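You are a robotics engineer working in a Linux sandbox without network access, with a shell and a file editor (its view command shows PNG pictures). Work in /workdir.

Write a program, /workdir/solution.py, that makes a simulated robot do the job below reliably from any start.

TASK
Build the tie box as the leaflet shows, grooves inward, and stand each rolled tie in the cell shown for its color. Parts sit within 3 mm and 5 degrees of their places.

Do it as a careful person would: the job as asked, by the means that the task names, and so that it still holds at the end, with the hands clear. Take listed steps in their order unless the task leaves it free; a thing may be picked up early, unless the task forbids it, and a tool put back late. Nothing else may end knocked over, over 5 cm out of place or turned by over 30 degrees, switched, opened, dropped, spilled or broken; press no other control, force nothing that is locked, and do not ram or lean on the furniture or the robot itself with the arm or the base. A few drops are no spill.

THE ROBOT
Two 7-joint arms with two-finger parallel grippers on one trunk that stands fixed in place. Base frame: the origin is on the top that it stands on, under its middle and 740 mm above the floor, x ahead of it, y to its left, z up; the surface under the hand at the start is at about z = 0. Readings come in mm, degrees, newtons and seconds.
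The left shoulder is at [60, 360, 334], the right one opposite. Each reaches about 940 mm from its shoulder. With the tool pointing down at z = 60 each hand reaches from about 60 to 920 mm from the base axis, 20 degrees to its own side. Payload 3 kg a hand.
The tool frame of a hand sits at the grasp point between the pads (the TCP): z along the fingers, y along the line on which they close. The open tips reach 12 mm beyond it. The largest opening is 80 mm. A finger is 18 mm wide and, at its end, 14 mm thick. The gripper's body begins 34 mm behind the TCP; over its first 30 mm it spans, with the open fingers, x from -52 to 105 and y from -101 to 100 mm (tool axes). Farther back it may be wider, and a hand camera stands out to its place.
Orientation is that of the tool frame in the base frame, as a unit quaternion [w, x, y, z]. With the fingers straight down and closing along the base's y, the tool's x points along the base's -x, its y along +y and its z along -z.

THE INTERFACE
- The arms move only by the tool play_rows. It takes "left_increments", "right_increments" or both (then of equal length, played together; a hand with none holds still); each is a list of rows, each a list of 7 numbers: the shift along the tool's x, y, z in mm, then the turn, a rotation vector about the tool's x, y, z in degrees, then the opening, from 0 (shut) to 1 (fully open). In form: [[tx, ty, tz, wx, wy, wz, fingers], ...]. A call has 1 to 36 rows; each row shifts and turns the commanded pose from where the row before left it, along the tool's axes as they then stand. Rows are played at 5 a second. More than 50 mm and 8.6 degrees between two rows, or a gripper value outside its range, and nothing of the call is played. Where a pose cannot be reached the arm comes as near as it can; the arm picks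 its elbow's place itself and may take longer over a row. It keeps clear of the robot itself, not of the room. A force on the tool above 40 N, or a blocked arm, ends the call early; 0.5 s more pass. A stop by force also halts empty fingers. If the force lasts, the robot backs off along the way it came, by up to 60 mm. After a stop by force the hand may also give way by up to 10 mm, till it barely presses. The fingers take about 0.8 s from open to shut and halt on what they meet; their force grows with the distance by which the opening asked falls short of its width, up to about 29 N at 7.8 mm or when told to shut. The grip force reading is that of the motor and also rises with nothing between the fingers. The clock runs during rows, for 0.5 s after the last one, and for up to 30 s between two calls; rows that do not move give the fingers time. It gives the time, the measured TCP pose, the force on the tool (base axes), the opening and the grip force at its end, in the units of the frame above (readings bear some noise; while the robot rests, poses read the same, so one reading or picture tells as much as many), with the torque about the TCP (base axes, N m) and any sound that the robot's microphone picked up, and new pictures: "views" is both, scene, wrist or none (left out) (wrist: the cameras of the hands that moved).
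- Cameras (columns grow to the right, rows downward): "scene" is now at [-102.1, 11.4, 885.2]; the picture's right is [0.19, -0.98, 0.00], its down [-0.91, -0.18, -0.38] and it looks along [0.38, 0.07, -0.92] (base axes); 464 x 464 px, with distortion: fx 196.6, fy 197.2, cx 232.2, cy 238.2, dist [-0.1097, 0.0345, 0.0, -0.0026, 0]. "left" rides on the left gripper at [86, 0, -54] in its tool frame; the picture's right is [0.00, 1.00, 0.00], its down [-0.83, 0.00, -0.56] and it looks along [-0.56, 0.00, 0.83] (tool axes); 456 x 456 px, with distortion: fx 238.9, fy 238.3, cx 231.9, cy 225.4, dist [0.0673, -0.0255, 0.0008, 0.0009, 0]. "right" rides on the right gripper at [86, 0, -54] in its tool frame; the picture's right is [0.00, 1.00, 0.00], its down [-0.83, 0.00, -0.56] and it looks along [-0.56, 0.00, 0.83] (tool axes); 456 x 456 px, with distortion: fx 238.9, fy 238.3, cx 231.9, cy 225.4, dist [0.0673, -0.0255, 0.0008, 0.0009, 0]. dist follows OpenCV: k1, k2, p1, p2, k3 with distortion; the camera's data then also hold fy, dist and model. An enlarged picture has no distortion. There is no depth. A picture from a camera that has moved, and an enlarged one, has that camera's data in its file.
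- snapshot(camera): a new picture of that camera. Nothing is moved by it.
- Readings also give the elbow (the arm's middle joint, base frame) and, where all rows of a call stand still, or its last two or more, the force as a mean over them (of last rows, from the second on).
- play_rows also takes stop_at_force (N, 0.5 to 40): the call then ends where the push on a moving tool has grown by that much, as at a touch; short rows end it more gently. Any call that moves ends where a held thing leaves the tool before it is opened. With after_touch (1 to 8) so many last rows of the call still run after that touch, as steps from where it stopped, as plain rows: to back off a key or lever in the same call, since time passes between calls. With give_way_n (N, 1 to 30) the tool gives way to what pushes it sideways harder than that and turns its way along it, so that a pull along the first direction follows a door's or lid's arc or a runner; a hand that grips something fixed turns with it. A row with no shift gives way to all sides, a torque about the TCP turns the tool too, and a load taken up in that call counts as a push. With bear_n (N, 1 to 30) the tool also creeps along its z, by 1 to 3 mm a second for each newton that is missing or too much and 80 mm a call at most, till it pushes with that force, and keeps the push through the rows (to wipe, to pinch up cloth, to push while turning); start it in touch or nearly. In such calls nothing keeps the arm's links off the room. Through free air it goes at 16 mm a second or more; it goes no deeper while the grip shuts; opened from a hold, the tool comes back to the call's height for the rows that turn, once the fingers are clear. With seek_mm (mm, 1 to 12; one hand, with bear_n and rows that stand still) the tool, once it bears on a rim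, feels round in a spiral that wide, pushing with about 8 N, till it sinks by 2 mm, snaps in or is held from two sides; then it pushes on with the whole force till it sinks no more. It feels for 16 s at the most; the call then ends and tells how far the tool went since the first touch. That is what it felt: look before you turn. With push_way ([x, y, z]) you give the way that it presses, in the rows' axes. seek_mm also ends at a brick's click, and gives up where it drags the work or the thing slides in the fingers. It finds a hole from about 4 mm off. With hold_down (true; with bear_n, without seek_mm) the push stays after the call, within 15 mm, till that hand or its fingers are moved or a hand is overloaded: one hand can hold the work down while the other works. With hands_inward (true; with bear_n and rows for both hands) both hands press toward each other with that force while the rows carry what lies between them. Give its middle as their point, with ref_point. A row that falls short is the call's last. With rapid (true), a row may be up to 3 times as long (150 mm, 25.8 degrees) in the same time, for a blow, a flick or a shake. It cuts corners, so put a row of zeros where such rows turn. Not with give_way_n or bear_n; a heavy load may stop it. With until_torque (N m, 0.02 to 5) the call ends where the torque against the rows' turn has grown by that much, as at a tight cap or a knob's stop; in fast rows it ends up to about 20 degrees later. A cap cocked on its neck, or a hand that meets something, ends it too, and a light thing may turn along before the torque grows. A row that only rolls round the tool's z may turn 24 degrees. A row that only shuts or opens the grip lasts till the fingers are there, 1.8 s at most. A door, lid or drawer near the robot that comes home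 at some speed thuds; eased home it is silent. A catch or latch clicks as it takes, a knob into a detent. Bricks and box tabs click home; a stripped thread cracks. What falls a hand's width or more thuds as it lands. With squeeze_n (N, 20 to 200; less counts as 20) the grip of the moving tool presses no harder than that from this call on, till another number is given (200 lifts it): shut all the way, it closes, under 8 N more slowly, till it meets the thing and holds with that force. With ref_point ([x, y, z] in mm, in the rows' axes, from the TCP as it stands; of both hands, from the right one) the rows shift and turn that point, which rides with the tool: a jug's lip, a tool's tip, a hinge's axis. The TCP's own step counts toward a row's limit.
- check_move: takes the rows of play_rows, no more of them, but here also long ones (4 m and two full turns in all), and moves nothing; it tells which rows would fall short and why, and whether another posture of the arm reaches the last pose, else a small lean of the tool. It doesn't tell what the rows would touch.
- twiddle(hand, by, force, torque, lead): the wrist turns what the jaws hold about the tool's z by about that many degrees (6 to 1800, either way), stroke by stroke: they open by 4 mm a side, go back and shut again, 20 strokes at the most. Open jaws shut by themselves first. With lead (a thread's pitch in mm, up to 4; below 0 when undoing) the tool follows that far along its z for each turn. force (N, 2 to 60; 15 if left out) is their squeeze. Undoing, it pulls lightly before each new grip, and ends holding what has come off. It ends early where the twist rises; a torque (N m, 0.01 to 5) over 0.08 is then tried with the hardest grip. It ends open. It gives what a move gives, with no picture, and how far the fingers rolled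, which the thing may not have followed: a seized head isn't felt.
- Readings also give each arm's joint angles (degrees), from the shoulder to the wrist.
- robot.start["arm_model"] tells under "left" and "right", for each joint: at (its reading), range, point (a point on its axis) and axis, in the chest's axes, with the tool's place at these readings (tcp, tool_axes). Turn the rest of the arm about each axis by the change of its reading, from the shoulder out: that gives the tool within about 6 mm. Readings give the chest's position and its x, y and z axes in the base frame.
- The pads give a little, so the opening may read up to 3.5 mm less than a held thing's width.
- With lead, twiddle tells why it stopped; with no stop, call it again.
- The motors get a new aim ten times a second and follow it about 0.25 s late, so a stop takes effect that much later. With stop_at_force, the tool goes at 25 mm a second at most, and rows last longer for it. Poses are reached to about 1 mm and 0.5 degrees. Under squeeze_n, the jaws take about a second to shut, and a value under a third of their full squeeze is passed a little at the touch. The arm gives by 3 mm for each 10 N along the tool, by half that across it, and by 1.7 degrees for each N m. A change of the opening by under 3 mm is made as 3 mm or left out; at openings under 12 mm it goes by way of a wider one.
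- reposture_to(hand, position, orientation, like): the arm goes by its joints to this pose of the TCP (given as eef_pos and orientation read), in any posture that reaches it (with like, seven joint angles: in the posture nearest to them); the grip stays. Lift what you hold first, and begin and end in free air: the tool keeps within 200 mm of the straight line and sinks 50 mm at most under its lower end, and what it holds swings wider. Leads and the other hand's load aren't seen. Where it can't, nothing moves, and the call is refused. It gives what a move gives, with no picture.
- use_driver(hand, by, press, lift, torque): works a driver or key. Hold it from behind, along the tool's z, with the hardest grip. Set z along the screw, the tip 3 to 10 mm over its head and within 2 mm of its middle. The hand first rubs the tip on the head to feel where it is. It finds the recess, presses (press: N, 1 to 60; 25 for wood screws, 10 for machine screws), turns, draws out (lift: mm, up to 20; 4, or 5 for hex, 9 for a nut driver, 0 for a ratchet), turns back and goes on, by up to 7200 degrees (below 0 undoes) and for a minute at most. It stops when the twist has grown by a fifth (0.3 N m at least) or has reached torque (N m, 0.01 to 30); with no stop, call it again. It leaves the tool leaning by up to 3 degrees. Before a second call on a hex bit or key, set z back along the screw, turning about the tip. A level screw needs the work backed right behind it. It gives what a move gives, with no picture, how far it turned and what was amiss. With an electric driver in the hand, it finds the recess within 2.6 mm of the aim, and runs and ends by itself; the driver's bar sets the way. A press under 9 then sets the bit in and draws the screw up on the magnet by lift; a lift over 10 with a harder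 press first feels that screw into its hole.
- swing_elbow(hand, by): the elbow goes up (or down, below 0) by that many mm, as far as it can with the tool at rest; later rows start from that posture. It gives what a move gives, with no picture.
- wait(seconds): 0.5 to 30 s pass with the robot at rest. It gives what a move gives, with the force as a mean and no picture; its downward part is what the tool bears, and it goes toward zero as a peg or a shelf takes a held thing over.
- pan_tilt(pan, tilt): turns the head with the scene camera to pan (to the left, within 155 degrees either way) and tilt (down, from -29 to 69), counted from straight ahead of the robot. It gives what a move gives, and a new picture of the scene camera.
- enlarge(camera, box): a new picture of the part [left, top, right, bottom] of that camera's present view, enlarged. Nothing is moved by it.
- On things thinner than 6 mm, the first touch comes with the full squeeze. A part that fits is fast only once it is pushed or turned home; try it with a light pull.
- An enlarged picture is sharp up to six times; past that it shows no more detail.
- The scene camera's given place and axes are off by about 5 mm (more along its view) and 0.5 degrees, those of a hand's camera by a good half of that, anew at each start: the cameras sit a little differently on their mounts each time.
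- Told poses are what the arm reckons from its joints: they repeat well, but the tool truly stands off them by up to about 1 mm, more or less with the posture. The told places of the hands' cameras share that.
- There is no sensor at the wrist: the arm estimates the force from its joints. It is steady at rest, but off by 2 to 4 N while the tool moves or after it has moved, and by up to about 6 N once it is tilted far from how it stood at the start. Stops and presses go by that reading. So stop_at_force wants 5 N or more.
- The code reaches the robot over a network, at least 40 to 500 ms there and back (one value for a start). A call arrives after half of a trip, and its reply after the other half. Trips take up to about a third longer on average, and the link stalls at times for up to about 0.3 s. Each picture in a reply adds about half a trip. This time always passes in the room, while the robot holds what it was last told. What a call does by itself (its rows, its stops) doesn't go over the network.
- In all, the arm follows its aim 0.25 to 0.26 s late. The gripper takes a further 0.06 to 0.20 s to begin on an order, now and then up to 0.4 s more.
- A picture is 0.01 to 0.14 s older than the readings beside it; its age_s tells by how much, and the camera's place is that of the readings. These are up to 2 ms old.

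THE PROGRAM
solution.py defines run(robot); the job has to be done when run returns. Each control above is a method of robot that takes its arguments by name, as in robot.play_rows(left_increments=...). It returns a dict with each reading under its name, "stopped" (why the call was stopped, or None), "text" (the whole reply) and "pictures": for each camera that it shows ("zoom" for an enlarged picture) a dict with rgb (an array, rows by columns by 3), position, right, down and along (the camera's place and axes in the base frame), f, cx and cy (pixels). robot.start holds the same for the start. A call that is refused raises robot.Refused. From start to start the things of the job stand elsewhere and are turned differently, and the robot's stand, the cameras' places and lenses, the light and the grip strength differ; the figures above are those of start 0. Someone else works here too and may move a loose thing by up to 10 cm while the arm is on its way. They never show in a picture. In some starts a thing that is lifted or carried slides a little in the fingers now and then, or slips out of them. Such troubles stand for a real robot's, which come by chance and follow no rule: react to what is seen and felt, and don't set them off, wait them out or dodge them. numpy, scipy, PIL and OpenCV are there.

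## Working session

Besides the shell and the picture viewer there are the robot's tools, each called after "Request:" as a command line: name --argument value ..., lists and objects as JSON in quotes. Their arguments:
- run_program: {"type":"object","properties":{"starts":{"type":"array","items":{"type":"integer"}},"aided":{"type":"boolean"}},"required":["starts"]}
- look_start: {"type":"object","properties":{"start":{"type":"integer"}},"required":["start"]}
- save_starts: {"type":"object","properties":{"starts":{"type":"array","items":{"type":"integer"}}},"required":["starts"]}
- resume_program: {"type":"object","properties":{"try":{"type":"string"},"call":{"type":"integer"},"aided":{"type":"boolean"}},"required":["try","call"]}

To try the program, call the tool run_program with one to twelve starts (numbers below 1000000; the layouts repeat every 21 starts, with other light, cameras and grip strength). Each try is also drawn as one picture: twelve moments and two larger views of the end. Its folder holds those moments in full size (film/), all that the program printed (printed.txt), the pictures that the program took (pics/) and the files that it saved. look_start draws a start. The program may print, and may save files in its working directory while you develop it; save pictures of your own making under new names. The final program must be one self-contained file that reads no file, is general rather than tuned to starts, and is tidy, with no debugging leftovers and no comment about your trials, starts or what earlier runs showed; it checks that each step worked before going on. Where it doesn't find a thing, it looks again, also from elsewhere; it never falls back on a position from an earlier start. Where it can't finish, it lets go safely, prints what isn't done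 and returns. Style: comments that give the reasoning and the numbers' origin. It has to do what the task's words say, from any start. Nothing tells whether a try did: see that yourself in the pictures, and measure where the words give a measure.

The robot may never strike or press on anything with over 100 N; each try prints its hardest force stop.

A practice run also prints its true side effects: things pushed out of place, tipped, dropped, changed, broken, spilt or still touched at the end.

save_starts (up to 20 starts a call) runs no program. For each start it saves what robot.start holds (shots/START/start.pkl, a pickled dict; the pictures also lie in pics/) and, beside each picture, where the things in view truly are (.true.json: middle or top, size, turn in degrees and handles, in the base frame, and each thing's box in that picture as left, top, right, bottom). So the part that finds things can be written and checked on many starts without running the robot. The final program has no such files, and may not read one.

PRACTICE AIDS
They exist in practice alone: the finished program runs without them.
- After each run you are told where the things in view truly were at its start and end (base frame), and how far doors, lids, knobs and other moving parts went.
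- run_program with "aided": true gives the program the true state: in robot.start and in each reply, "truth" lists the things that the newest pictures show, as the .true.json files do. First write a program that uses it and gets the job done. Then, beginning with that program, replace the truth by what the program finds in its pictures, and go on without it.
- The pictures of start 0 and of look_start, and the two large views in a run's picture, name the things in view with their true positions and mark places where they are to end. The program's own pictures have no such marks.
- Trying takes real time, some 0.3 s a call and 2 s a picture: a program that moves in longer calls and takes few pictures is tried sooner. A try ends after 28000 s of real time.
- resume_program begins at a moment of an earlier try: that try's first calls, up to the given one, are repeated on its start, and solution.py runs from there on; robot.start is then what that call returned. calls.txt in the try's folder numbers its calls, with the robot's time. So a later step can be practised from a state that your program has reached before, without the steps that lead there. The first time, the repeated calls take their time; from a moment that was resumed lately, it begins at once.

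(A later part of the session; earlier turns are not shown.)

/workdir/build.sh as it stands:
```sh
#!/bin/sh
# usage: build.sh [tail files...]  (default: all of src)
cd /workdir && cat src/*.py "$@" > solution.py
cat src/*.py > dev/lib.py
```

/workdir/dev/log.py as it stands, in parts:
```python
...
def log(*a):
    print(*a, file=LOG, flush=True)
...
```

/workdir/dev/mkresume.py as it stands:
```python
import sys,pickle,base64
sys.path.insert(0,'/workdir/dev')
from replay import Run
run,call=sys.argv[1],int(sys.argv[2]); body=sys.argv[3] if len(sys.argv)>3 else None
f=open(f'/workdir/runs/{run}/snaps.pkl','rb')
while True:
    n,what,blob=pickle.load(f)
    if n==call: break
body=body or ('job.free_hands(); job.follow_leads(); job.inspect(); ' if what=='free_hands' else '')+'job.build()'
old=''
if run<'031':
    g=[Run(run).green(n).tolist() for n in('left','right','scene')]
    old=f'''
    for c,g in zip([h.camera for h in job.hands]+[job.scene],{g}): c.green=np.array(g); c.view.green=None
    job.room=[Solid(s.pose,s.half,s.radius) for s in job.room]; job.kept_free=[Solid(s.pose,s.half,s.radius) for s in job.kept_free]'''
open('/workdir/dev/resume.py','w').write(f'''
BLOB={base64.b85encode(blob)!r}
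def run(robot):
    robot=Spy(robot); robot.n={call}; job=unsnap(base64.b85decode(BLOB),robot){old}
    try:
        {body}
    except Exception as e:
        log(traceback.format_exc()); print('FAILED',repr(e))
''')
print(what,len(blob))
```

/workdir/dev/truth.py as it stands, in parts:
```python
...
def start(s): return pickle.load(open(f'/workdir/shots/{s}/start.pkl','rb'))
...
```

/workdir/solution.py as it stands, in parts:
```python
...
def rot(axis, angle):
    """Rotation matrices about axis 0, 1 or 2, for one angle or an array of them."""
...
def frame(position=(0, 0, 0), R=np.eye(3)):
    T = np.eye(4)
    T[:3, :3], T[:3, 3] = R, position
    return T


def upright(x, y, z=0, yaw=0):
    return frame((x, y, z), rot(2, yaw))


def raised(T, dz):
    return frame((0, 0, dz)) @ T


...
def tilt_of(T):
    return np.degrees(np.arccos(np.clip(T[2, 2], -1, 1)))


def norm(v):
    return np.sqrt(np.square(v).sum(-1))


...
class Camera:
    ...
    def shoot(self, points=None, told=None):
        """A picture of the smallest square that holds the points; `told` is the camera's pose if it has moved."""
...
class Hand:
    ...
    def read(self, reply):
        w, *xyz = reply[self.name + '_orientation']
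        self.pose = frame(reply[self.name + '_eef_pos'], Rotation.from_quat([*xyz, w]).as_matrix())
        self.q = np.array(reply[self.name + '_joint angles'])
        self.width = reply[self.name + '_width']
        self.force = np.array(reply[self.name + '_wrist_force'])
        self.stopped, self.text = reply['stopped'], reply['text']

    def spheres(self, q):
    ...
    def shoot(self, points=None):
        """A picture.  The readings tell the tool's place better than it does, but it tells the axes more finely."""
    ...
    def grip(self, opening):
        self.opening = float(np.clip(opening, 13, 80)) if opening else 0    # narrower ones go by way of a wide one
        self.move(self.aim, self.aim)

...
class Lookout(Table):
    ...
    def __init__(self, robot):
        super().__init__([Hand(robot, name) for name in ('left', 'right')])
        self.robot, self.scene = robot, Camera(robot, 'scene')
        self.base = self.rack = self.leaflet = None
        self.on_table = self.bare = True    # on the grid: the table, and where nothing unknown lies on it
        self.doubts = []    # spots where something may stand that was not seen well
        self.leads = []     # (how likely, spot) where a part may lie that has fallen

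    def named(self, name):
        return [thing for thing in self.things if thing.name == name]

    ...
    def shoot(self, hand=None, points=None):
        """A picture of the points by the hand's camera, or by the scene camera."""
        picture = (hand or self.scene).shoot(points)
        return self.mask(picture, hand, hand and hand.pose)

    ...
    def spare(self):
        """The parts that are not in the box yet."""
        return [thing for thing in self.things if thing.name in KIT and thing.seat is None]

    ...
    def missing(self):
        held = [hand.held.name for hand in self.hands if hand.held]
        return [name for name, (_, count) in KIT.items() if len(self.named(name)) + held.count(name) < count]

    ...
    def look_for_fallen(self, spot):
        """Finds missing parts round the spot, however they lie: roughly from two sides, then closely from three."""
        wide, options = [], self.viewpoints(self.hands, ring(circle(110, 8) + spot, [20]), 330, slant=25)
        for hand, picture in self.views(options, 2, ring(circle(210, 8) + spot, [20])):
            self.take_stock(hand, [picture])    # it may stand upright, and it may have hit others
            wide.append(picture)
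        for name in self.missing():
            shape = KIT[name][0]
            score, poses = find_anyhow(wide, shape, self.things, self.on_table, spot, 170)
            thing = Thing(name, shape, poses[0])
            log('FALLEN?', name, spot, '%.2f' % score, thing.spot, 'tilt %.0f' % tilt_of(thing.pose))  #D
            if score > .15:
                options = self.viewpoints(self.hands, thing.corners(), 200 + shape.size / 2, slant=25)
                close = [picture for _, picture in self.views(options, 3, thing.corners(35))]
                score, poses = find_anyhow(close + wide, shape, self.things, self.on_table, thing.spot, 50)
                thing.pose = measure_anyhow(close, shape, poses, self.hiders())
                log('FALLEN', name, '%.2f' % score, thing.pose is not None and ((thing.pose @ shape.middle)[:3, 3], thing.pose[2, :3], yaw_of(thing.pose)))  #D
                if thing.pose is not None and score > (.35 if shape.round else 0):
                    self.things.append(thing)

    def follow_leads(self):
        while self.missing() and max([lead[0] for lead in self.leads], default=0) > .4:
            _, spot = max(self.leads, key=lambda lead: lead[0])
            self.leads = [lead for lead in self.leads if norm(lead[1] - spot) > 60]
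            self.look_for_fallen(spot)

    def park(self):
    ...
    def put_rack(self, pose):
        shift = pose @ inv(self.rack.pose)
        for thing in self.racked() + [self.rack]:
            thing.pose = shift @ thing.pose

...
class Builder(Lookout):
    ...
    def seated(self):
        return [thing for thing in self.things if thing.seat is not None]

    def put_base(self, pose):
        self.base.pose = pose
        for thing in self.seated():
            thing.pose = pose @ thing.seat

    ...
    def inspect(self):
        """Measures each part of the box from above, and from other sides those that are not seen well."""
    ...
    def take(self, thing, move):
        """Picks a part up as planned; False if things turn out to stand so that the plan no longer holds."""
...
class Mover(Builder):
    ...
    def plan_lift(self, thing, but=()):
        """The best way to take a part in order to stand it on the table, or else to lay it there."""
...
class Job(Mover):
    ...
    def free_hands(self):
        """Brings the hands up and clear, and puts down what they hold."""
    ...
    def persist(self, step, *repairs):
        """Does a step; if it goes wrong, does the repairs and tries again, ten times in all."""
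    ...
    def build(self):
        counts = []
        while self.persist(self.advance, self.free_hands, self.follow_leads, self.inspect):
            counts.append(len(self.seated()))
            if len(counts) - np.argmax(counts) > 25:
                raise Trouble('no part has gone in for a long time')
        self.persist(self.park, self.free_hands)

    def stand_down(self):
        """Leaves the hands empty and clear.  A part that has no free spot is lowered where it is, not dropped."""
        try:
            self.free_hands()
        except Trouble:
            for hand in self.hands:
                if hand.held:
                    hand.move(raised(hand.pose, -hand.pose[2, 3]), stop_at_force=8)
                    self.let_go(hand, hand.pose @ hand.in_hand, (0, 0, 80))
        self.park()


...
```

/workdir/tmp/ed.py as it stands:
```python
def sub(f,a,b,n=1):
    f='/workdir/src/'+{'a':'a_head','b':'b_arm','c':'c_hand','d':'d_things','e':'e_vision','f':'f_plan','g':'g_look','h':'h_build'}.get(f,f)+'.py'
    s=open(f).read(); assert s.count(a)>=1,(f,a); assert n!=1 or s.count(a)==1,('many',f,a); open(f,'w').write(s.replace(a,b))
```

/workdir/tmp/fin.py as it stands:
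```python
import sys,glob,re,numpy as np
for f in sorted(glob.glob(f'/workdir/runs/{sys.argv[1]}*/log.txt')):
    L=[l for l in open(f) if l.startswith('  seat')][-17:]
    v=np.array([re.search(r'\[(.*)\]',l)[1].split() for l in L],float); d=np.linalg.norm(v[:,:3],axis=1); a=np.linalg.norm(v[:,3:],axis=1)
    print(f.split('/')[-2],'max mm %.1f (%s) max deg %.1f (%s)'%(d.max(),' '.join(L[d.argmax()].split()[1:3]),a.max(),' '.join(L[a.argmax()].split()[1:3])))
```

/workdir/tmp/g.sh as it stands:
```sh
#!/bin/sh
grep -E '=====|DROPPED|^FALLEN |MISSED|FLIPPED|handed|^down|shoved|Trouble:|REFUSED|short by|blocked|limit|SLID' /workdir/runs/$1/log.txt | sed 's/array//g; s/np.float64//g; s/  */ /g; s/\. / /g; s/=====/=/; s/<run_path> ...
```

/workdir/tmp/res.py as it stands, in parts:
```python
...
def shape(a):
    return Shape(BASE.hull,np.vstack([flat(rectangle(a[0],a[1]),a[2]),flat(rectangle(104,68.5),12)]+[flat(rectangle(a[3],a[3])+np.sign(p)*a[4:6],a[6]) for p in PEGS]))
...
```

```bash
cd /workdir && cat > tmp/e1.py <<'EOF'
from ed import sub
sub('c', """        self.stopped, self.text = reply['stopped'], reply['text']
""", """        self.stopped, self.text, self.time = reply['stopped'], reply['text'], reply['t']
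""")
sub('g', """        self.leads = []     # (how likely, spot) where a part may lie that has fallen
""", """        self.leads = []     # (how likely, spot) where a part may lie that has fallen
        self.deadline = robot.start['t'] + 4500    # the seventeen parts take about 1000 s without mishaps
""")
sub('g', """        picture = (hand or self.scene).shoot(points)
""", """        if max(h.time for h in self.hands) > self.deadline:    # every search and retry passes here
            raise TimeoutError('it takes too long')
        picture = (hand or self.scene).shoot(points)
""")
sub('g', """            if score > .15:
""", """            if score > (.05 if shape.long else .15):    # among the other boards, little of a board stands out
""")
sub('g', """        while self.missing() and max([lead[0] for lead in self.leads], default=0) > .4:
            _, spot = max(self.leads, key=lambda lead: lead[0])
            self.leads = [lead for lead in self.leads if norm(lead[1] - spot) > 60]
            self.look_for_fallen(spot)
""", """        \"\"\"Looks for missing parts at the likeliest spots, once at each.\"\"\"
        followed = []
        while self.missing() and len(followed) < 5 and max([lead[0] for lead in self.leads], default=0) > .4:
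            followed.append(max(self.leads, key=lambda lead: lead[0])[1])
            try:
                self.look_for_fallen(followed[-1])
            finally:
                self.leads = [lead for lead in self.leads if norm(lead[1] - followed).min() > 60]
""")
sub('i_job', """        try:
            self.free_hands()
        except Trouble:
""", """        self.deadline = np.inf
        try:
            self.free_hands()
        except Trouble:
""")
EOF
cd tmp && python e1.py && cd .. && sed -i 's/job=unsnap(base64.b85decode(BLOB),robot){old}/job=unsnap(base64.b85decode(BLOB),robot); job.deadline=robot.start["t"]+1200; [setattr(h,"time",0) for h in job.hands]{old}/' dev/mkresume.py && python dev/mkresume.py 034_start45 444 && ./build.sh dev/log.py dev/resume.py && python -m py_compile solution.py; sed -n 440,448p runs/034_start45/calls.txt | cut -c1-120
```

```text
free_hands 7720
440 679.7 s play_rows
441 681.0 s play_rows
442 682.4 s play_rows
443 683.8 s wait
444 685.3 s wait
445 686.6 s play_rows
446 688.1 s play_rows
447 691.2 s reposture_to
448 693.8 s reposture_to
```

Request:
resume_program --try "034_start45" --call 442

```text
start 45: the program ran to its end; ended at 1399 s after 458 calls; force stops 0; side effects: none; picture: runs/035_start45/film.png
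truly, at the start (base frame, mm): tie box base middle [301.0, 207.0, 16.0], turned -93.0 degrees; corner post middle [436.0, -73.0, 30.0], turned -50.0 degrees; corner post middle [442.0, 67.0, 30.0], turned 140.0 degrees; corner post middle [410.0, -194.0, 30.0], turned 65.0 degrees; corner post middle [45.0, -80.0, 30.0], turned -57.0 degrees; long wall middle [201.0, 629.0, 33.0], turned 21.0 degrees; long wall middle [214.0, 596.0, 33.0], turned 21.0 degrees; long divider middle [226.0, 562.0, 31.0], turned 21.0 degrees; short wall middle [239.0, 528.0, 33.0], turned 21.0 degrees; short wall middle [252.0, 494.0, 33.0], turned 21.0 degrees; cross divider middle [264.0, 461.0, 31.0], turned 21.0 degrees; cross divider middle [277.0, 427.0, 31.0], turned 21.0 degrees; red silk tie middle [267.0, -266.0, 38.0], turned -169.0 degrees; blue silk tie middle [113.0, 238.0, 38.0], turned 173.0 degrees; yellow silk tie middle [508.0, -152.0, 38.0], turned -142.0 degrees; green silk tie middle [137.0, -31.0, 38.0], turned 176.0 degrees
truly, at the end (base frame, mm): tie box base middle [339.0, 232.0, 16.0], turned -94.0 degrees; corner post middle [273.0, 345.0, 48.0], turned -97.0 degrees; corner post middle [258.0, 128.0, 48.0], turned -4.0 degrees; corner post middle [419.0, 335.0, 48.0], turned 175.0 degrees; corner post middle [404.0, 118.0, 48.0], turned 86.0 degrees; long wall middle [265.0, 236.0, 43.0], turned -94.0 degrees; long wall middle [411.0, 226.0, 43.0], turned 86.0 degrees; long divider middle [338.0, 231.0, 41.0], turned -94.0 degrees; short wall middle [331.0, 123.0, 43.0], turned -4.0 degrees; short wall middle [346.0, 340.0, 43.0], turned 176.0 degrees; cross divider middle [341.0, 266.0, 41.0], turned -4.0 degrees; cross divider middle [335.0,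 195.0, 41.0], turned -4.0 degrees; red silk tie middle [307.0, 304.0, 56.0], turned -173.0 degrees; blue silk tie middle [303.0, 235.0, 56.0], turned 109.0 degrees; yellow silk tie middle [298.0, 162.0, 56.0], turned -115.0 degrees; green silk tie middle [379.0, 300.0, 56.0], turned 27.0 degrees
the right arm was stopped: stopped in row 3 (right hand): the held thing left the tool; the commanded pose is now the measured one; looking again
```

```bash
cd /workdir; tmp/g.sh 035_start45 130; python tmp/fin.py 035; grep -n 'FALLEN?\|anyhow' runs/035_start45/log.txt
```

```text
DROPPED short wall [268.7 501 110.2]
FALLEN short wall 0.13 (([256.85, 496.74, 32.66]), ([-0 , -0.01, 1 ]), (20.070340848475645))
= short wall left 94 lean 0 [19.5 0 40 ] [108.5 0 ] [-100 14 68 152 148 -26 -164.] [ 47 -4 -8 160 -1 24 37.]
#484 reposture_to REFUSED it found no way there; nothing moved [-57.04 -2.56 58.88 157.57 104.63 -5.55 -93.2 ]
= short wall left 120 lean 10 [-5.5 0 40 ] [-108.5 0 ] [ -75 -4 24 164 -148 -14 -62.] [ 5 -14 -1 169 0 35 1.]
#526 reposture_to REFUSED it found no way there; nothing moved [-43.36 -12.26 18.99 167 -69.7 8.25 -35 ]
= long divider left 62 lean 30 [-6.5 0 36 ] [0 0.] [-41 -4 -4 163 -16 50 -11.] [ 39 -6 -5 161 -36 48 -29.]
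= cross divider left 89 lean 30 [27 0 36.] [-35.5 0 ] [ 11 -14 -41 171 -16 51 7.] [ 16 -6 1 159 8 56 7.]
= cross divider left 80 lean 30 [29 0 36.] [35.5 0 ] [-18 -3 -0 162 1 52 1.] [ 10 5 15 146 11 58 13.]
= adjust corner post right [-0.85 0.62 -0 -0.01 -0 -3.42]
= adjust corner post right [-0.81 0.68 -0 -0.01 -0 -3.33]
= adjust corner post right [-0.82 0.69 -0 -0.01 -0 -3.29]
= green tie right 22 lean 20 [ 0 0 68.05] [-71 35.5] [ 70 -4 2 159 27 40 34.] [ 64 35 1 98 -17 30 -143.]
Trouble: the right arm was stopped: stopped in row 3 (right hand): the held thing left the tool; the commanded pose is now the mea
DROPPED green tie [137.6 -31.4 123.1]
= green tie right 22 lean 20 [ 0 0 68.05] [-71 35.5] [ 73 -4 -2 159 27 39 34.] [ 64 35 1 98 -17 30 -143.]
= purple tie right 7 lean 0 [ 0 0 66.] [ 0 35.5] [ 73 3 -6 153 1 24 -23.] [60 31 2 99 -2 50 37.]
= white tie right 15 lean 0 [ 0 0 66.] [71 35.5] [ 45 -2 7 160 1 22 37.] [ 57 21 2 115 -1 44 -71.]
= red tie left 42 lean 30 [ 0 0 69.] [-71 -35.5] [65 41 -0 89 30 66 49.] [ 10 -17 1 161 4 67 4.]
= blue tie right 113 lean 40 [ 0 0 69.86] [ 0 -35.5] [ 50 32 28 135 -23 -19 -191.] [ 67 21 -2 120 -84 15 -77.]
= yellow tie right 14 lean 0 [ 0 0 66.] [ 71 -35.5] [ 24 12 1 139 -0 29 10.] [ 64 16 1 122 -1 42 25.]
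= adjust green tie right [-2.5 -0 0 0 -0 0 ]
035_start45 max mm 1.6 (purple tie) max deg 2.8 (corner post)
11:FALLEN? short wall [250.12 494.13] 0.17 [256.61 494.19] tilt 177
19:  anyhow 0.95 2340 
```

View /workdir/runs/035_start45/film.png

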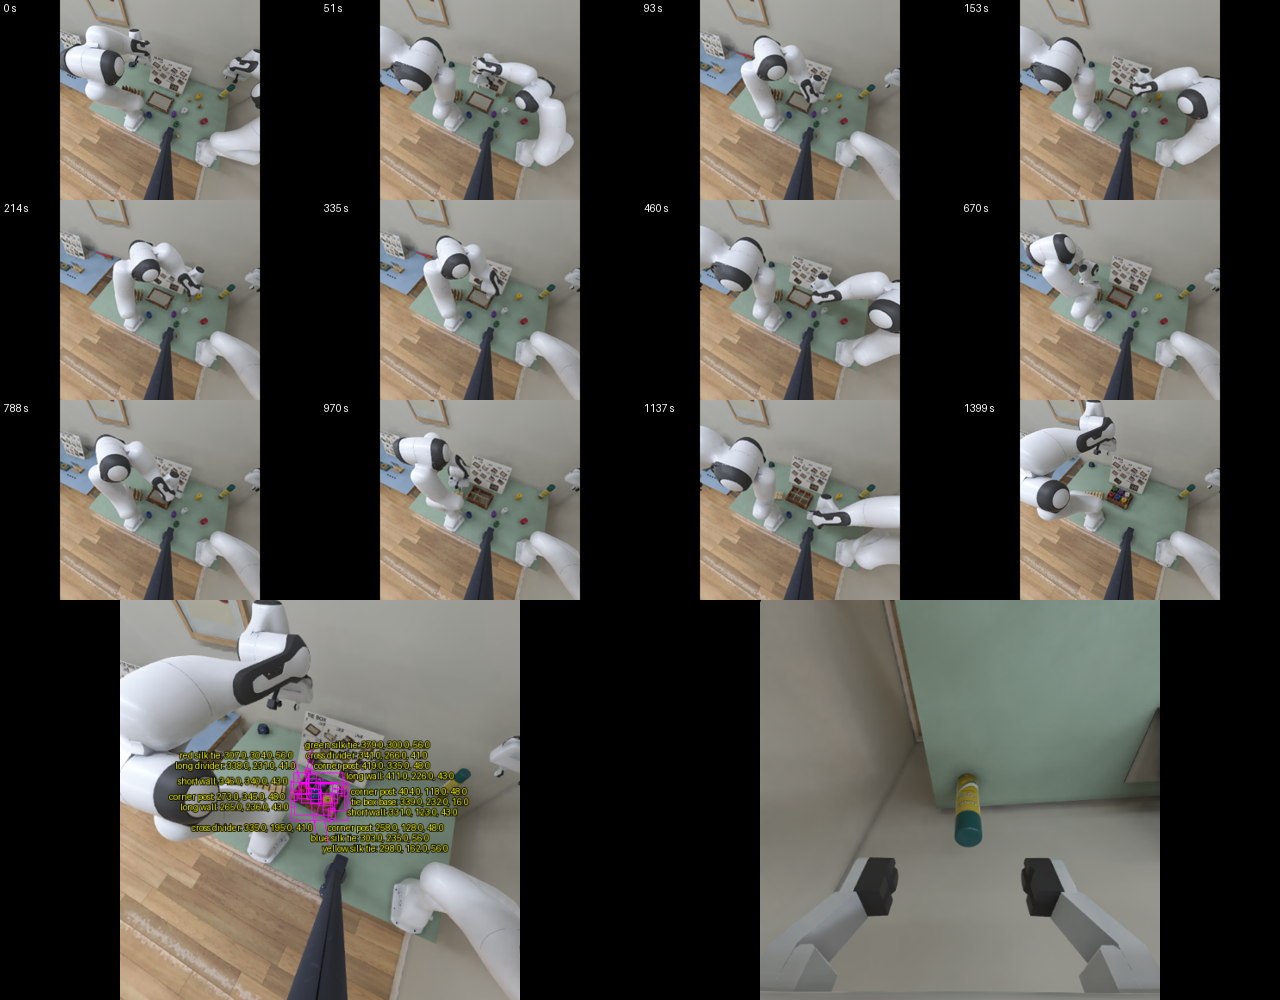

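```bash
cd /workdir; grep -n -A22 'adjust corner post' runs/035_start45/log.txt | sed 's/[a-z]* joints allow.*0\]//' | cut -c1-170 | head -50
```

```text
440:===== adjust corner post right [-0.85  0.62 -0.   -0.01 -0.   -3.42]
441-#680 t1038 rows r 2 [ 423.2 -391.8  453.6] F [-2.   1.2 -0.4] T [-0.06 -0.13 -0.14] w 32.0  
442-#681 t1042 rep l [351. 647. 325.] [-48. -16.   2. 135.   4.  74.   7.]  
443-#682 t1044 rep l [-87. 765. 426.] [-107.  -20.   -3.  125.   -1.   80.    1.] OFF 3.2 
444-#684 t1049 rep r [540. -18. 384.] [24.  9.  8. 99. 12. 78. 31.] OFF 6.4 
445-#685 t1051 rep r [273. 346. 157.] [64. 53.  3. 64. 26. 75. 61.]  
446-#687 pic right [0, 0, 456, 456]
447-  box 0.92 2572 [ 0.78 -0.19  0.27 -0.    0.04 -0.  ] z 0.27 tilt 0.04
448-  seat corner post 1.00 True [-0.77  0.71  0.    0.   -0.   -2.74]
449-#688 t1056 rep r [399. 231. 234.] [57. 36. -2. 79. 19. 78. 49.]  
450-#690 pic right [67, 0, 406, 339]
451-  box 0.90 6240 [-0.83 -0.01  0.25 -0.05 -0.01 -0.  ] z 0.25 tilt 0.05
452-  seat corner post 0.88 True [-0.21  0.06 -0.    0.    0.   -0.4 ]
453-  seat corner post 0.89 True [-0.7  -0.45 -0.   -0.   -0.   -1.43]
454-  seat corner post 0.88 True [-0.81  0.68 -0.   -0.01 -0.   -3.33]
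455-  seat corner post 0.90 True [-0.54 -0.47 -0.    0.01  0.    0.66]
456-  seat long wall 0.94 True [ 0.26 -0.14 -0.    0.01  0.   -0.27]
457-  seat long wall 1.00 True [-0.33 -0.35  0.    0.   -0.    0.14]
458-  seat short wall 0.99 True [-0.63 -0.27 -0.    0.    0.   -0.14]
459-  seat short wall 0.99 True [-0.34 -0.76 -0.    0.01 -0.    0.04]
460-  seat long divider 1.00 True [-0.23 -0.42  0.   -0.    0.   -0.22]
461-  seat cross divider 1.00 True [ 0.17  0.33 -0.    0.    0.   -0.19]
462-  seat cross divider 0.99 True [ 0.08 -0.5  -0.    0.   -0.    0.01]
463:===== adjust corner post right [-0.81  0.68 -0.   -0.01 -0.   -3.33]
464-#691 t1060 rows r 2 [398.5 230.9 233.4] F [-1.2  1.4  2.7] T [-0.12  0.03  0.05] w 32.0  
465-#692 t1061 rep r [273. 346. 157.] [64. 53.  5. 64. 25. 75. 61.]  
466-#694 pic right [0, 0, 456, 456]
467-  box 0.92 2492 [ 0.8   0.09  0.13 -0.03 -0.01 -0.05] z 0.13 tilt 0.03
468-  seat corner post 1.00 True [-0.75  0.69  0.    0.   -0.   -2.75]
469-#695 t1065 rep r [399. 231. 234.] [56. 36. -0. 79. 18. 77. 49.]  
470-#697 pic right [66, 0, 405, 339]
471-  box 0.91 6304 [-0.72  0.26  0.22 -0.05 -0.01  0.03] z 0.22 tilt 0.05
472-  seat corner post 0.88 True [-0.18  0.06 -0.    0.    0.   -0.42]
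473-  seat corner post 0.92 True [-0.76 -0.47 -0.   -0.    0.   -1.24]
474-  seat corner post 0.91 True [-0.82  0.69 -0.   -0.01 -0.   -3.29]
475-  seat corner post 0.91 True [-0.58 -0.51 -0.    0.01  0.    0.62]
476-  seat long wall 0.94 True [ 0.42 -0.11 -0.    0.01 -0.   -0.27]
477-  seat long wall 1.00 True [-0.34 -0.38 -0.    0.   -0.    0.13]
478-  seat short wall 0.99 True [-0.5  -0.28  0.    0.    0.   -0.17]
479-  seat short wall 0.98 True [ 0.19 -0.78 -0.    0.01 -0.    0.03]
480-  seat long divider 1.00 True [-0.25 -0.4   0.   -0.   -0.   -0.22]
481-  seat cross divider 1.00 True [ 0.17  0.32 -0.    0.    0.   -0.19]
482-  seat cross divider 1.00 True [-0.16 -0.5  -0.    0.   -0.   -0.01]
483:===== adjust corner post right [-0.82  0.69 -0.   -0.01 -0.   -3.29]
484-#698 t1069 rows r 2 [399.4 231.1 233.7] F [-2.6  0.9  1.2] T [-0.16  0.05  0.06] w 32.0  
485-#699 t1071 rep r [274. 346. 157.] [64. 53.  4. 64. 26. 75. 61.]  
486-#701 pic right [0, 0, 456, 456]
487-  box 0.91 2536 [ 0.57 -0.37  0.46 -0.01  0.02  0.01] z 0.46 tilt 0.02
488-  seat corner post 1.00 True [-0.77  0.74  0.    0.   -0.   -2.76]
489-#702 t1075 rep r [399. 231. 234.] [57. 36. -2. 79. 19. 77. 49.]  
```

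```bash
cd /workdir && cat > tmp/body1.txt <<'EOF'
job.free_hands(); job.follow_leads(); job.inspect()
        for nm, ang in (('red tie', 50), ('white tie', 55), ('yellow tie', 45)):
            t, = job.named(nm)
            move = job.plan_lift(t); h = move.hand
            if not job.take(t, move): continue
            with contextlib.suppress(Trouble):
                h.move(raised(h.pose, 25) @ frame(R=rot(1, ang - np.degrees(np.arcsin(move.grip[2, 0])))))
            spot = (h.pose @ h.in_hand @ t.shape.middle)[:2, 3]
            h.held = None; h.grip(80); job.leads.append((2, spot)); log('===== TEST dropped', nm, spot)
            job.persist(job.free_hands); job.persist(job.search_table, job.free_hands)
            for k in range(6):
                if not (job.missing() or any(x.fallen for x in job.spare())): break
                job.persist(job.advance, job.free_hands, job.follow_leads, job.inspect)
            log('===== TEST done', [(x.name, x.spot, round(tilt_of(x.pose))) for x in job.named(nm)])
        ins = job.lower
        def lower(hand, seat):
            job.deadline = 0; job.shoot(hand)
        job.lower = lower
        try:
            job.build()
        except TimeoutError:
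            log('===== TEST stand down'); job.stand_down(); print('stood down')
EOF
python dev/mkresume.py 034_start45 444 "$(cat tmp/body1.txt)" && ./build.sh dev/log.py dev/resume.py && python -m py_compile solution.py
```

```text
free_hands 7720
```

Request:
resume_program --try "034_start45" --call 442

```text
start 45: the program ran to its end; ended at 995 s after 174 calls; force stops 0; side effects: none; picture: runs/036_start45/film.png
truly, at the start (base frame, mm): tie box base middle [301.0, 207.0, 16.0], turned -93.0 degrees; corner post middle [436.0, -73.0, 30.0], turned -50.0 degrees; corner post middle [442.0, 67.0, 30.0], turned 140.0 degrees; corner post middle [410.0, -194.0, 30.0], turned 65.0 degrees; corner post middle [45.0, -80.0, 30.0], turned -57.0 degrees; long wall middle [201.0, 629.0, 33.0], turned 21.0 degrees; long wall middle [214.0, 596.0, 33.0], turned 21.0 degrees; long divider middle [226.0, 562.0, 31.0], turned 21.0 degrees; short wall middle [239.0, 528.0, 33.0], turned 21.0 degrees; short wall middle [252.0, 494.0, 33.0], turned 21.0 degrees; cross divider middle [264.0, 461.0, 31.0], turned 21.0 degrees; cross divider middle [277.0, 427.0, 31.0], turned 21.0 degrees; red silk tie middle [267.0, -266.0, 38.0], turned -169.0 degrees; blue silk tie middle [113.0, 238.0, 38.0], turned 173.0 degrees; yellow silk tie middle [508.0, -152.0, 38.0], turned -142.0 degrees; green silk tie middle [137.0, -31.0, 38.0], turned 176.0 degrees
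truly, at the end (base frame, mm): tie box base middle [340.0, 228.0, 16.0], turned -93.0 degrees; corner post middle [273.0, 340.0, 48.0], turned -93.0 degrees; corner post middle [260.0, 124.0, 48.0], turned -3.0 degrees; corner post middle [406.0, 115.0, 48.0], turned 91.0 degrees; long wall middle [266.0, 232.0, 43.0], turned -94.0 degrees; long wall middle [412.0, 224.0, 43.0], turned 86.0 degrees; long divider middle [226.0, 562.0, 31.0], turned 20.0 degrees; short wall middle [239.0, 528.0, 33.0], turned 20.0 degrees; short wall middle [257.0, 496.0, 33.0], turned 20.0 degrees; cross divider middle [264.0, 461.0, 31.0], turned 20.0 degrees; cross divider middle [277.0, 427.0, 31.0], turned 20.0 degrees; red silk tie middle [380.0, -140.0, 38.0], turned -176.0 degrees; blue silk tie middle [113.0, 238.0, 38.0], turned 173.0 degrees; yellow silk tie middle [508.0, -153.0, 38.0], turned -141.0 degrees; green silk tie middle [137.0, -31.0, 38.0], turned 176.0 degrees; purple silk tie middle [219.0, 23.0, 38.0], turned -83.0 degrees
FAILED Trouble('the left arm was stopped: stopped in row 3 (left hand): the held thing left the tool; the commanded pose is now the measured one')
```

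```bash
cd /workdir; tmp/g.sh 036_start45 190; grep -n 'FALLEN?' runs/036_start45/log.txt; tail -40 runs/036_start45/log.txt | sed 's/[a-z]* joints allow.*0\]//' | cut -c1-170
```

```text
DROPPED short wall [268.7 501 110.2]
FALLEN short wall 0.14 (([256.63, 496.63, 32.51]), ([ 0 , -0.01, 1 ]), (20.117455367029024))
= TEST dropped red tie [ 282.5 -281.7]
FALLEN red tie 0.86 (([ 263.8 , -262.39, 26 ]), ([ 1., -0., 0.]), (51.76843363094449))
= set aside red tie ('right', 32, ([-0.64, 0 , 62.77]), ([ 0.64, 0 , -0.77]))
= set down red tie right [ 380 -140.] -120.00000000000001 tilt 0
down [1.01 1.02 0.08] [0 0.7 1.5]
= TEST done [('red tie', ([ 379.87, -140.15]), 0)]
= TEST dropped white tie [297.99 -35.52]
FALLEN white tie 0.87 (([291.08, -59.07, 26 ]), ([ 1., -0., -0.]), (143.92102664351202))
= set aside white tie ('left', 84, ([ 0.96, 0 , 62.28]), ([-0.96, 0 , -0.28]))
= set down white tie left [ 220 -120.] -59.99999999999999 tilt 0
down [-0.69 0.3 0.99] [ 3.6 -1.7 2.4]
= TEST done [('white tie', ([ 219.4 , -117.95]), 0)]
Trouble: the left arm was stopped: stopped in row 3 (left hand): the held thing left the tool; the commanded pose is now the measured one
11:FALLEN? short wall [250.12 494.13] 0.16 [258.38 494.31] tilt 177
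63:FALLEN? red tie [ 282.5 -281.7] 0.87 [ 264.33 -261.88] tilt 90
141:FALLEN? white tie [297.99 -35.52] 0.86 [290.71 -59.53] tilt 88
#597 t962 rep l [284. -68. 128.] [ 52.  23.   2. 120.  27.  69. -56.]  
#598 t963 rep l [253. -95. 144.] [ 56.  38.   4.  96.  16.  99. -24.]  
#599 t965 rep l [ 220. -121.  152.] [ 67.  58.   1.  66.   9. 130.   9.] OFF 2.5 
#600 t966 rep l [ 220. -121.  126.] [ 65.  60.   4.  65.   8. 128.  10.]  
#602 t970 rows l 3 [ 219.8 -120.5   77.1] F [ 4.4 -2.5  0.4] T [-0.32 -0.08  0.41] w 50.7  
#603 t973 rows l 11 [ 219.6 -120.3   64.1] F [ 3.6 -1.7  2.4] T [-0.19  0.    0.36] w 50.7  STOP
down [-0.69  0.3   0.99] [ 3.6 -1.7  2.4]
#604 t974 rows l 2 [ 219.6 -120.3   64. ] F [ 3.7 -2.1  1.6] T [-0.21 -0.04  0.36] w 57.7  
#605 t976 rows l 4 [ 219.7 -119.7  127.3] F [ 3.1 -2.5  0.4] T [-0.18  0.24  0.2 ] w 57.7  
#606 pic left [98, 197, 356, 455]
  locate white tie 0.67 True [ 219.4  -117.95] [-1.5  1.   0. ]
===== TEST done [('white tie', array([ 219.4 , -117.95]), 0)]
#607 t978 rows l 2 [ 219.7 -119.8  127. ] F [ 3.1 -2.6  0.5] T [-0.18  0.25  0.21] w 65.8  
#608 t980 rep l [236. -32. 123.] [ 56.  33.   7. 108.   4.  95. -22.] OFF 2.0 
#609 t982 rep l [264.   4. 132.] [ 52.  17.   7. 127.   3.  73. -54.] OFF 2.5 
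#610 t983 rep l [349. -46. 129.] [ 48.  19.   6. 123.   0.  56. -84.] OFF 2.2 
#611 t985 rep l [ 508. -153.  121.] [  50.   38.   -1.   96.    1.   46. -116.]  
#613 pic left [0, 0, 456, 456]
  locate yellow tie 0.78 True [ 508.5 -151.5] [0.5 1.5 0. ]
#614 pic left [123, 88, 367, 332]
  locate yellow tie 0.77 True [ 508.5 -152. ] [ 0.  -0.5  0. ]
#615 t988 rows l 1 [ 508.2 -151.6  120.4] F [ 2.8  0.7 -0.4] T [-0.04  0.67  0.08] w 65.8  
#616 t991 rows l 3 [ 508.1 -152.2   66.3] F [ 2.2 -0.5  0.4] T [0.07 0.27 0.05] w 65.8  
#617 t993 rows l 2 [ 508.  -152.2   66.4] F [ 0.6 -0.9  0.5] T [0.12 0.12 0.1 ] w 52.0  
gripped 52.0 [-0.53  0.06 -0.4   0.    0.    0.3 ] [ 0.6 -0.9  0.5]
#618 t995 rows l 3 [ 508.6 -151.4  121.5] F [ 1.5 -0.2  0.2] T [-0.07  0.15 -0.04] w 0.0  stopped in row 3 (left hand): the held thing left the tool; the commanded pose i
Traceback (most recent call last):
  File "solution.py", line 2657, in run
    if not job.take(t, move): continue
           ~~~~~~~~^^^^^^^^^
  File "solution.py", line 1951, in take
    hand.move(above)
    ~~~~~~~~~^^^^^^^
  File "solution.py", line 625, in move
    self.check_stop()
    ~~~~~~~~~~~~~~~^^
  File "solution.py", line 639, in check_stop
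    raise Trouble(f'the {self.name} arm was stopped: {self.stopped}')
<run_path>.Trouble: the left arm was stopped: stopped in row 3 (left hand): the held thing left the tool; the commanded pose is now the measured one
```

```bash
cd /workdir && cat > tmp/body1.txt <<'EOF'
job.free_hands(); job.follow_leads(); job.inspect()
        job.put_rack(frame((70, 55, 0)) @ job.rack.pose @ upright(0, 0, 0, 12)); log('===== TEST rack off')
        n = len(job.seated())
        for k in range(5):
            if len(job.seated()) == n: job.persist(job.advance, job.free_hands, job.follow_leads, job.inspect)
        job.put_base(frame((30, -75, 0)) @ job.base.pose @ upright(0, 0, 0, 10)); log('===== TEST base off')
        n = len(job.seated())
        for k in range(5):
            if len(job.seated()) == n: job.persist(job.advance, job.free_hands, job.follow_leads, job.inspect)
        def lower(hand, seat):
            job.deadline = 0; job.shoot(hand)
        job.lower = lower
        try:
            job.build()
        except TimeoutError:
            log('===== TEST stand down'); job.stand_down(); print('stood down')
EOF
python dev/mkresume.py 034_start45 444 "$(cat tmp/body1.txt)" && ./build.sh dev/log.py dev/resume.py && python -m py_compile solution.py
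```

```text
free_hands 7720
```

Request:
resume_program --try "034_start45" --call 442

```text
start 45: the program ran to its end; ended at 950 s after 175 calls; force stops 0; side effects: none; picture: runs/037_start45/film.png
truly, at the start (base frame, mm): tie box base middle [301.0, 207.0, 16.0], turned -93.0 degrees; corner post middle [436.0, -73.0, 30.0], turned -50.0 degrees; corner post middle [442.0, 67.0, 30.0], turned 140.0 degrees; corner post middle [410.0, -194.0, 30.0], turned 65.0 degrees; corner post middle [45.0, -80.0, 30.0], turned -57.0 degrees; long wall middle [201.0, 629.0, 33.0], turned 21.0 degrees; long wall middle [214.0, 596.0, 33.0], turned 21.0 degrees; long divider middle [226.0, 562.0, 31.0], turned 21.0 degrees; short wall middle [239.0, 528.0, 33.0], turned 21.0 degrees; short wall middle [252.0, 494.0, 33.0], turned 21.0 degrees; cross divider middle [264.0, 461.0, 31.0], turned 21.0 degrees; cross divider middle [277.0, 427.0, 31.0], turned 21.0 degrees; red silk tie middle [267.0, -266.0, 38.0], turned -169.0 degrees; blue silk tie middle [113.0, 238.0, 38.0], turned 173.0 degrees; yellow silk tie middle [508.0, -152.0, 38.0], turned -142.0 degrees; green silk tie middle [137.0, -31.0, 38.0], turned 176.0 degrees
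truly, at the end (base frame, mm): tie box base middle [336.0, 210.0, 16.0], turned -97.0 degrees; corner post middle [276.0, 327.0, 48.0], turned -97.0 degrees; corner post middle [251.0, 111.0, 48.0], turned -3.0 degrees; corner post middle [421.0, 309.0, 48.0], turned 174.0 degrees; corner post middle [396.0, 93.0, 48.0], turned 83.0 degrees; long wall middle [263.0, 219.0, 43.0], turned -97.0 degrees; long wall middle [409.0, 200.0, 43.0], turned 83.0 degrees; long divider middle [226.0, 562.0, 31.0], turned 20.0 degrees; short wall middle [324.0, 102.0, 43.0], turned -7.0 degrees; short wall middle [348.0, 318.0, 43.0], turned 173.0 degrees; cross divider middle [264.0, 461.0, 31.0], turned 20.0 degrees; cross divider middle [277.0, 427.0, 31.0], turned 20.0 degrees; red silk tie middle [267.0, -266.0, 38.0], turned -169.0 degrees; blue silk tie middle [113.0, 238.0, 38.0], turned 173.0 degrees; green silk tie middle [137.0, -31.0, 38.0], turned 176.0 degrees; purple silk tie middle [219.0, 23.0, 38.0], turned -83.0 degrees
lost sight of the box; looking again
FAILED AttributeError("Can't get local object 'run.<locals>.lower'")
```

```bash
cd /workdir; tmp/g.sh 037_start45 150; awk '/TEST rack off/,0' runs/037_start45/log.txt | grep -E 'TEST|rack|  box|=====|PECK|LOWER|SEEK|Trouble' | sed 's/  */ /g' | cut -c1-130 | head -70
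```

```text
DROPPED short wall [268.7 501 110.2]
FALLEN short wall 0.13 (([257.11, 496.66, 32.68]), ([ 0 , -0.01, 1 ]), (20.12810252709303))
= TEST rack off
= short wall left 40 lean 0 [19.5 0 40 ] [108.5 0 ] [-34 -4 -7 165 -2 19 -8.] [ 47 -4 -8 160 -1 24 37.]
= short wall left 93 lean 0 [19.5 0 40 ] [108.5 0 ] [-100 15 68 152 148 -26 -164.] [ 47 -4 -8 160 -1 24 37.]
#496 reposture_to REFUSED it found no way there; nothing moved [-57.74 -1.59 60.06 158.14 101.15 -5.73 -89.4 ]
= TEST base off
= short wall left 108 lean 0 [-19.5 0 40 ] [-108.5 0 ] [-116 12 89 159 149 -23 22.] [ 21 -11 -4 169 -2 23 25.]
Trouble: lost sight of the box
= set down short wall left [ 400 -220.] -30.00000000000003 tilt 0
down [-0.09 -0.56 -0.37] [-0.7 -0.8 0 ]
= short wall right 16 lean 0 [19.5 0 40 ] [-108.5 0 ] [ 39 1 -18 160 1 19 49.] [ 53 48 21 79 -19 56 -95.]
===== TEST rack off
===== short wall left 40 lean 0 [19.5 0. 40. ] [108.5 0. ] [-34. -4. -7. 165. -2. 19. -8.] [ 47. -4. -8. 160. -1. 24. 37.]
rack 0.07700770077007701 [-3.23 4.52 -0. -0. -0. -0.68]
rack 0.9745222929936306 [ 4.23 3.19 -0. 0. -0. -0.05]
===== short wall left 93 lean 0 [19.5 0. 40. ] [108.5 0. ] [-100. 15. 68. 152. 148. -26. -164.] [ 47. -4. -8. 160. -1. 24. 37.]
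rack 0.9552238805970149 [-0.69 0.19 -0. 0. 0. -0.03]
 box 0.90 1800 [-0.55 0.32 -0.63 0.01 -0.01 0.02] z -0.63 tilt 0.02
 box 0.90 1944 [ 0.12 -0. 0.31 -0.05 0.02 -0. ] z -0.32 tilt 0.04
 box 0.89 1928 [ 0.01 0.09 0.07 0.04 -0. -0. ] z -0.25 tilt 0.01
 box 0.89 1980 [ 0.06 -0.05 -0.17 -0.03 -0.04 -0.02] z -0.41 tilt 0.04
PECK short wall [66.5 0. 0. ] (0, 0) [0.17 0.24 2.54] [ 1. 0.18 -4.93] IN [1. 0.3 0.9]
 box 0.89 2008 [-0.1 -0.09 0.2 -0. 0.03 -0.04] z -0.21 tilt 0.03
 box 0.88 1868 [ 0.09 0.05 0.15 0.02 -0. 0.01] z -0.06 tilt 0.01
 box 0.95 2144 [-0.22 -0.11 -0.04 -0.05 -0.03 0.07] z -0.11 tilt 0.07
PECK short wall [-66.5 -0. -0. ] (0, 0) [0.22 0.06 2.59] [ 0.44 0.23 -5.92] IN [ 0.5 -0.1 -0.7]
LOWER 0.1 [ 1. -0.3 0.4] True
 box 0.88 2956 [ 0.02 -0.33 -0.21 0.07 -0.04 -0.04] z -0.31 tilt 0.08
 box 0.87 3832 [ 0.29 0.04 -0.48 -0.04 -0.03 0.07] z -0.48 tilt 0.05
===== TEST base off
===== short wall left 108 lean 0 [-19.5 0. 40. ] [-108.5 0. ] [-116. 12. 89. 159. 149. -23. 22.] [ 21. -11. -4. 169. -2. 23. 25.]
rack 0.9698952879581152 [ 1.28 -0.57 0. 0. -0. 0.01]
 box 0.21 420 [ 5.98 -6.03 -0.05 -0. 0.01 1.52] z -0.05 tilt 0.01
 box 0.24 536 [-11.49 -12.91 0.61 0.02 -0.01 3.47] z 0.61 tilt 0.03
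 raise Trouble('lost sight of the box')
<run_path>.Trouble: lost sight of the box
===== set down short wall left [ 400. -220.] -30.00000000000003 tilt 0
 box 0.14 636 [-5.51 -6.26 -0.07 -0.01 -0.01 -1.17] z -0.07 tilt 0.01
 box 0.19 912 [-16.12 -18.78 -0.21 -0.02 0. -5.16] z -0.21 tilt 0.02
 box 0.87 3984 [-3.11 3.86 -0.5 -0.08 0.07 -1.45] z -0.50 tilt 0.10
===== short wall right 16 lean 0 [19.5 0. 40. ] [-108.5 0. ] [ 39. 1. -18. 160. 1. 19. 49.] [ 53. 48. 21. 79. -19. 56. -95.]
 box 0.87 1708 [ 0.65 -0.11 -0.13 0.1 0.03 -0.01] z -0.13 tilt 0.10
 box 0.87 1856 [ 0.06 0.1 -0.04 0.02 -0.01 -0.02] z -0.16 tilt 0.13
 box 0.84 1796 [ 0.22 0. -0.26 -0.06 -0. 0.02] z -0.42 tilt 0.06
 box 0.88 1880 [-0.23 -0.1 0.03 0.01 0. 0. ] z -0.40 tilt 0.07
 box 0.91 1768 [-0.09 0.03 0.25 0.07 0.03 -0.03] z -0.14 tilt 0.14
PECK short wall [66.5 0. 0. ] (0, 0) [-0.64 -0.08 2.63] [ 0.32 -0.1 -6.13] IN [-1.5 2.1 2.3]
 box 0.89 1544 [ 0.18 0.13 -0.19 0.03 -0.02 0.1 ] z -0.33 tilt 0.17
 box 0.86 1508 [-0.28 -0.57 0.43 -0.07 0.01 -0.02] z 0.10 tilt 0.10
PECK short wall [-66.5 -0. -0. ] (0, 0) [ 0.25 -0.12 2.76] [ 0.67 -0.18 -5.49] IN [-0.9 1.1 0.1]
LOWER -0.1 [-2.9 -0.2 5.7] False
 box 0.81 2800 [-0.5 0.4 -0.03 0.03 0.02 0.11] z 0.06 tilt 0.13
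 box 0.87 3928 [ 0.19 -0.3 -0.33 -0.06 0.05 -0.07] z -0.33 tilt 0.08
```

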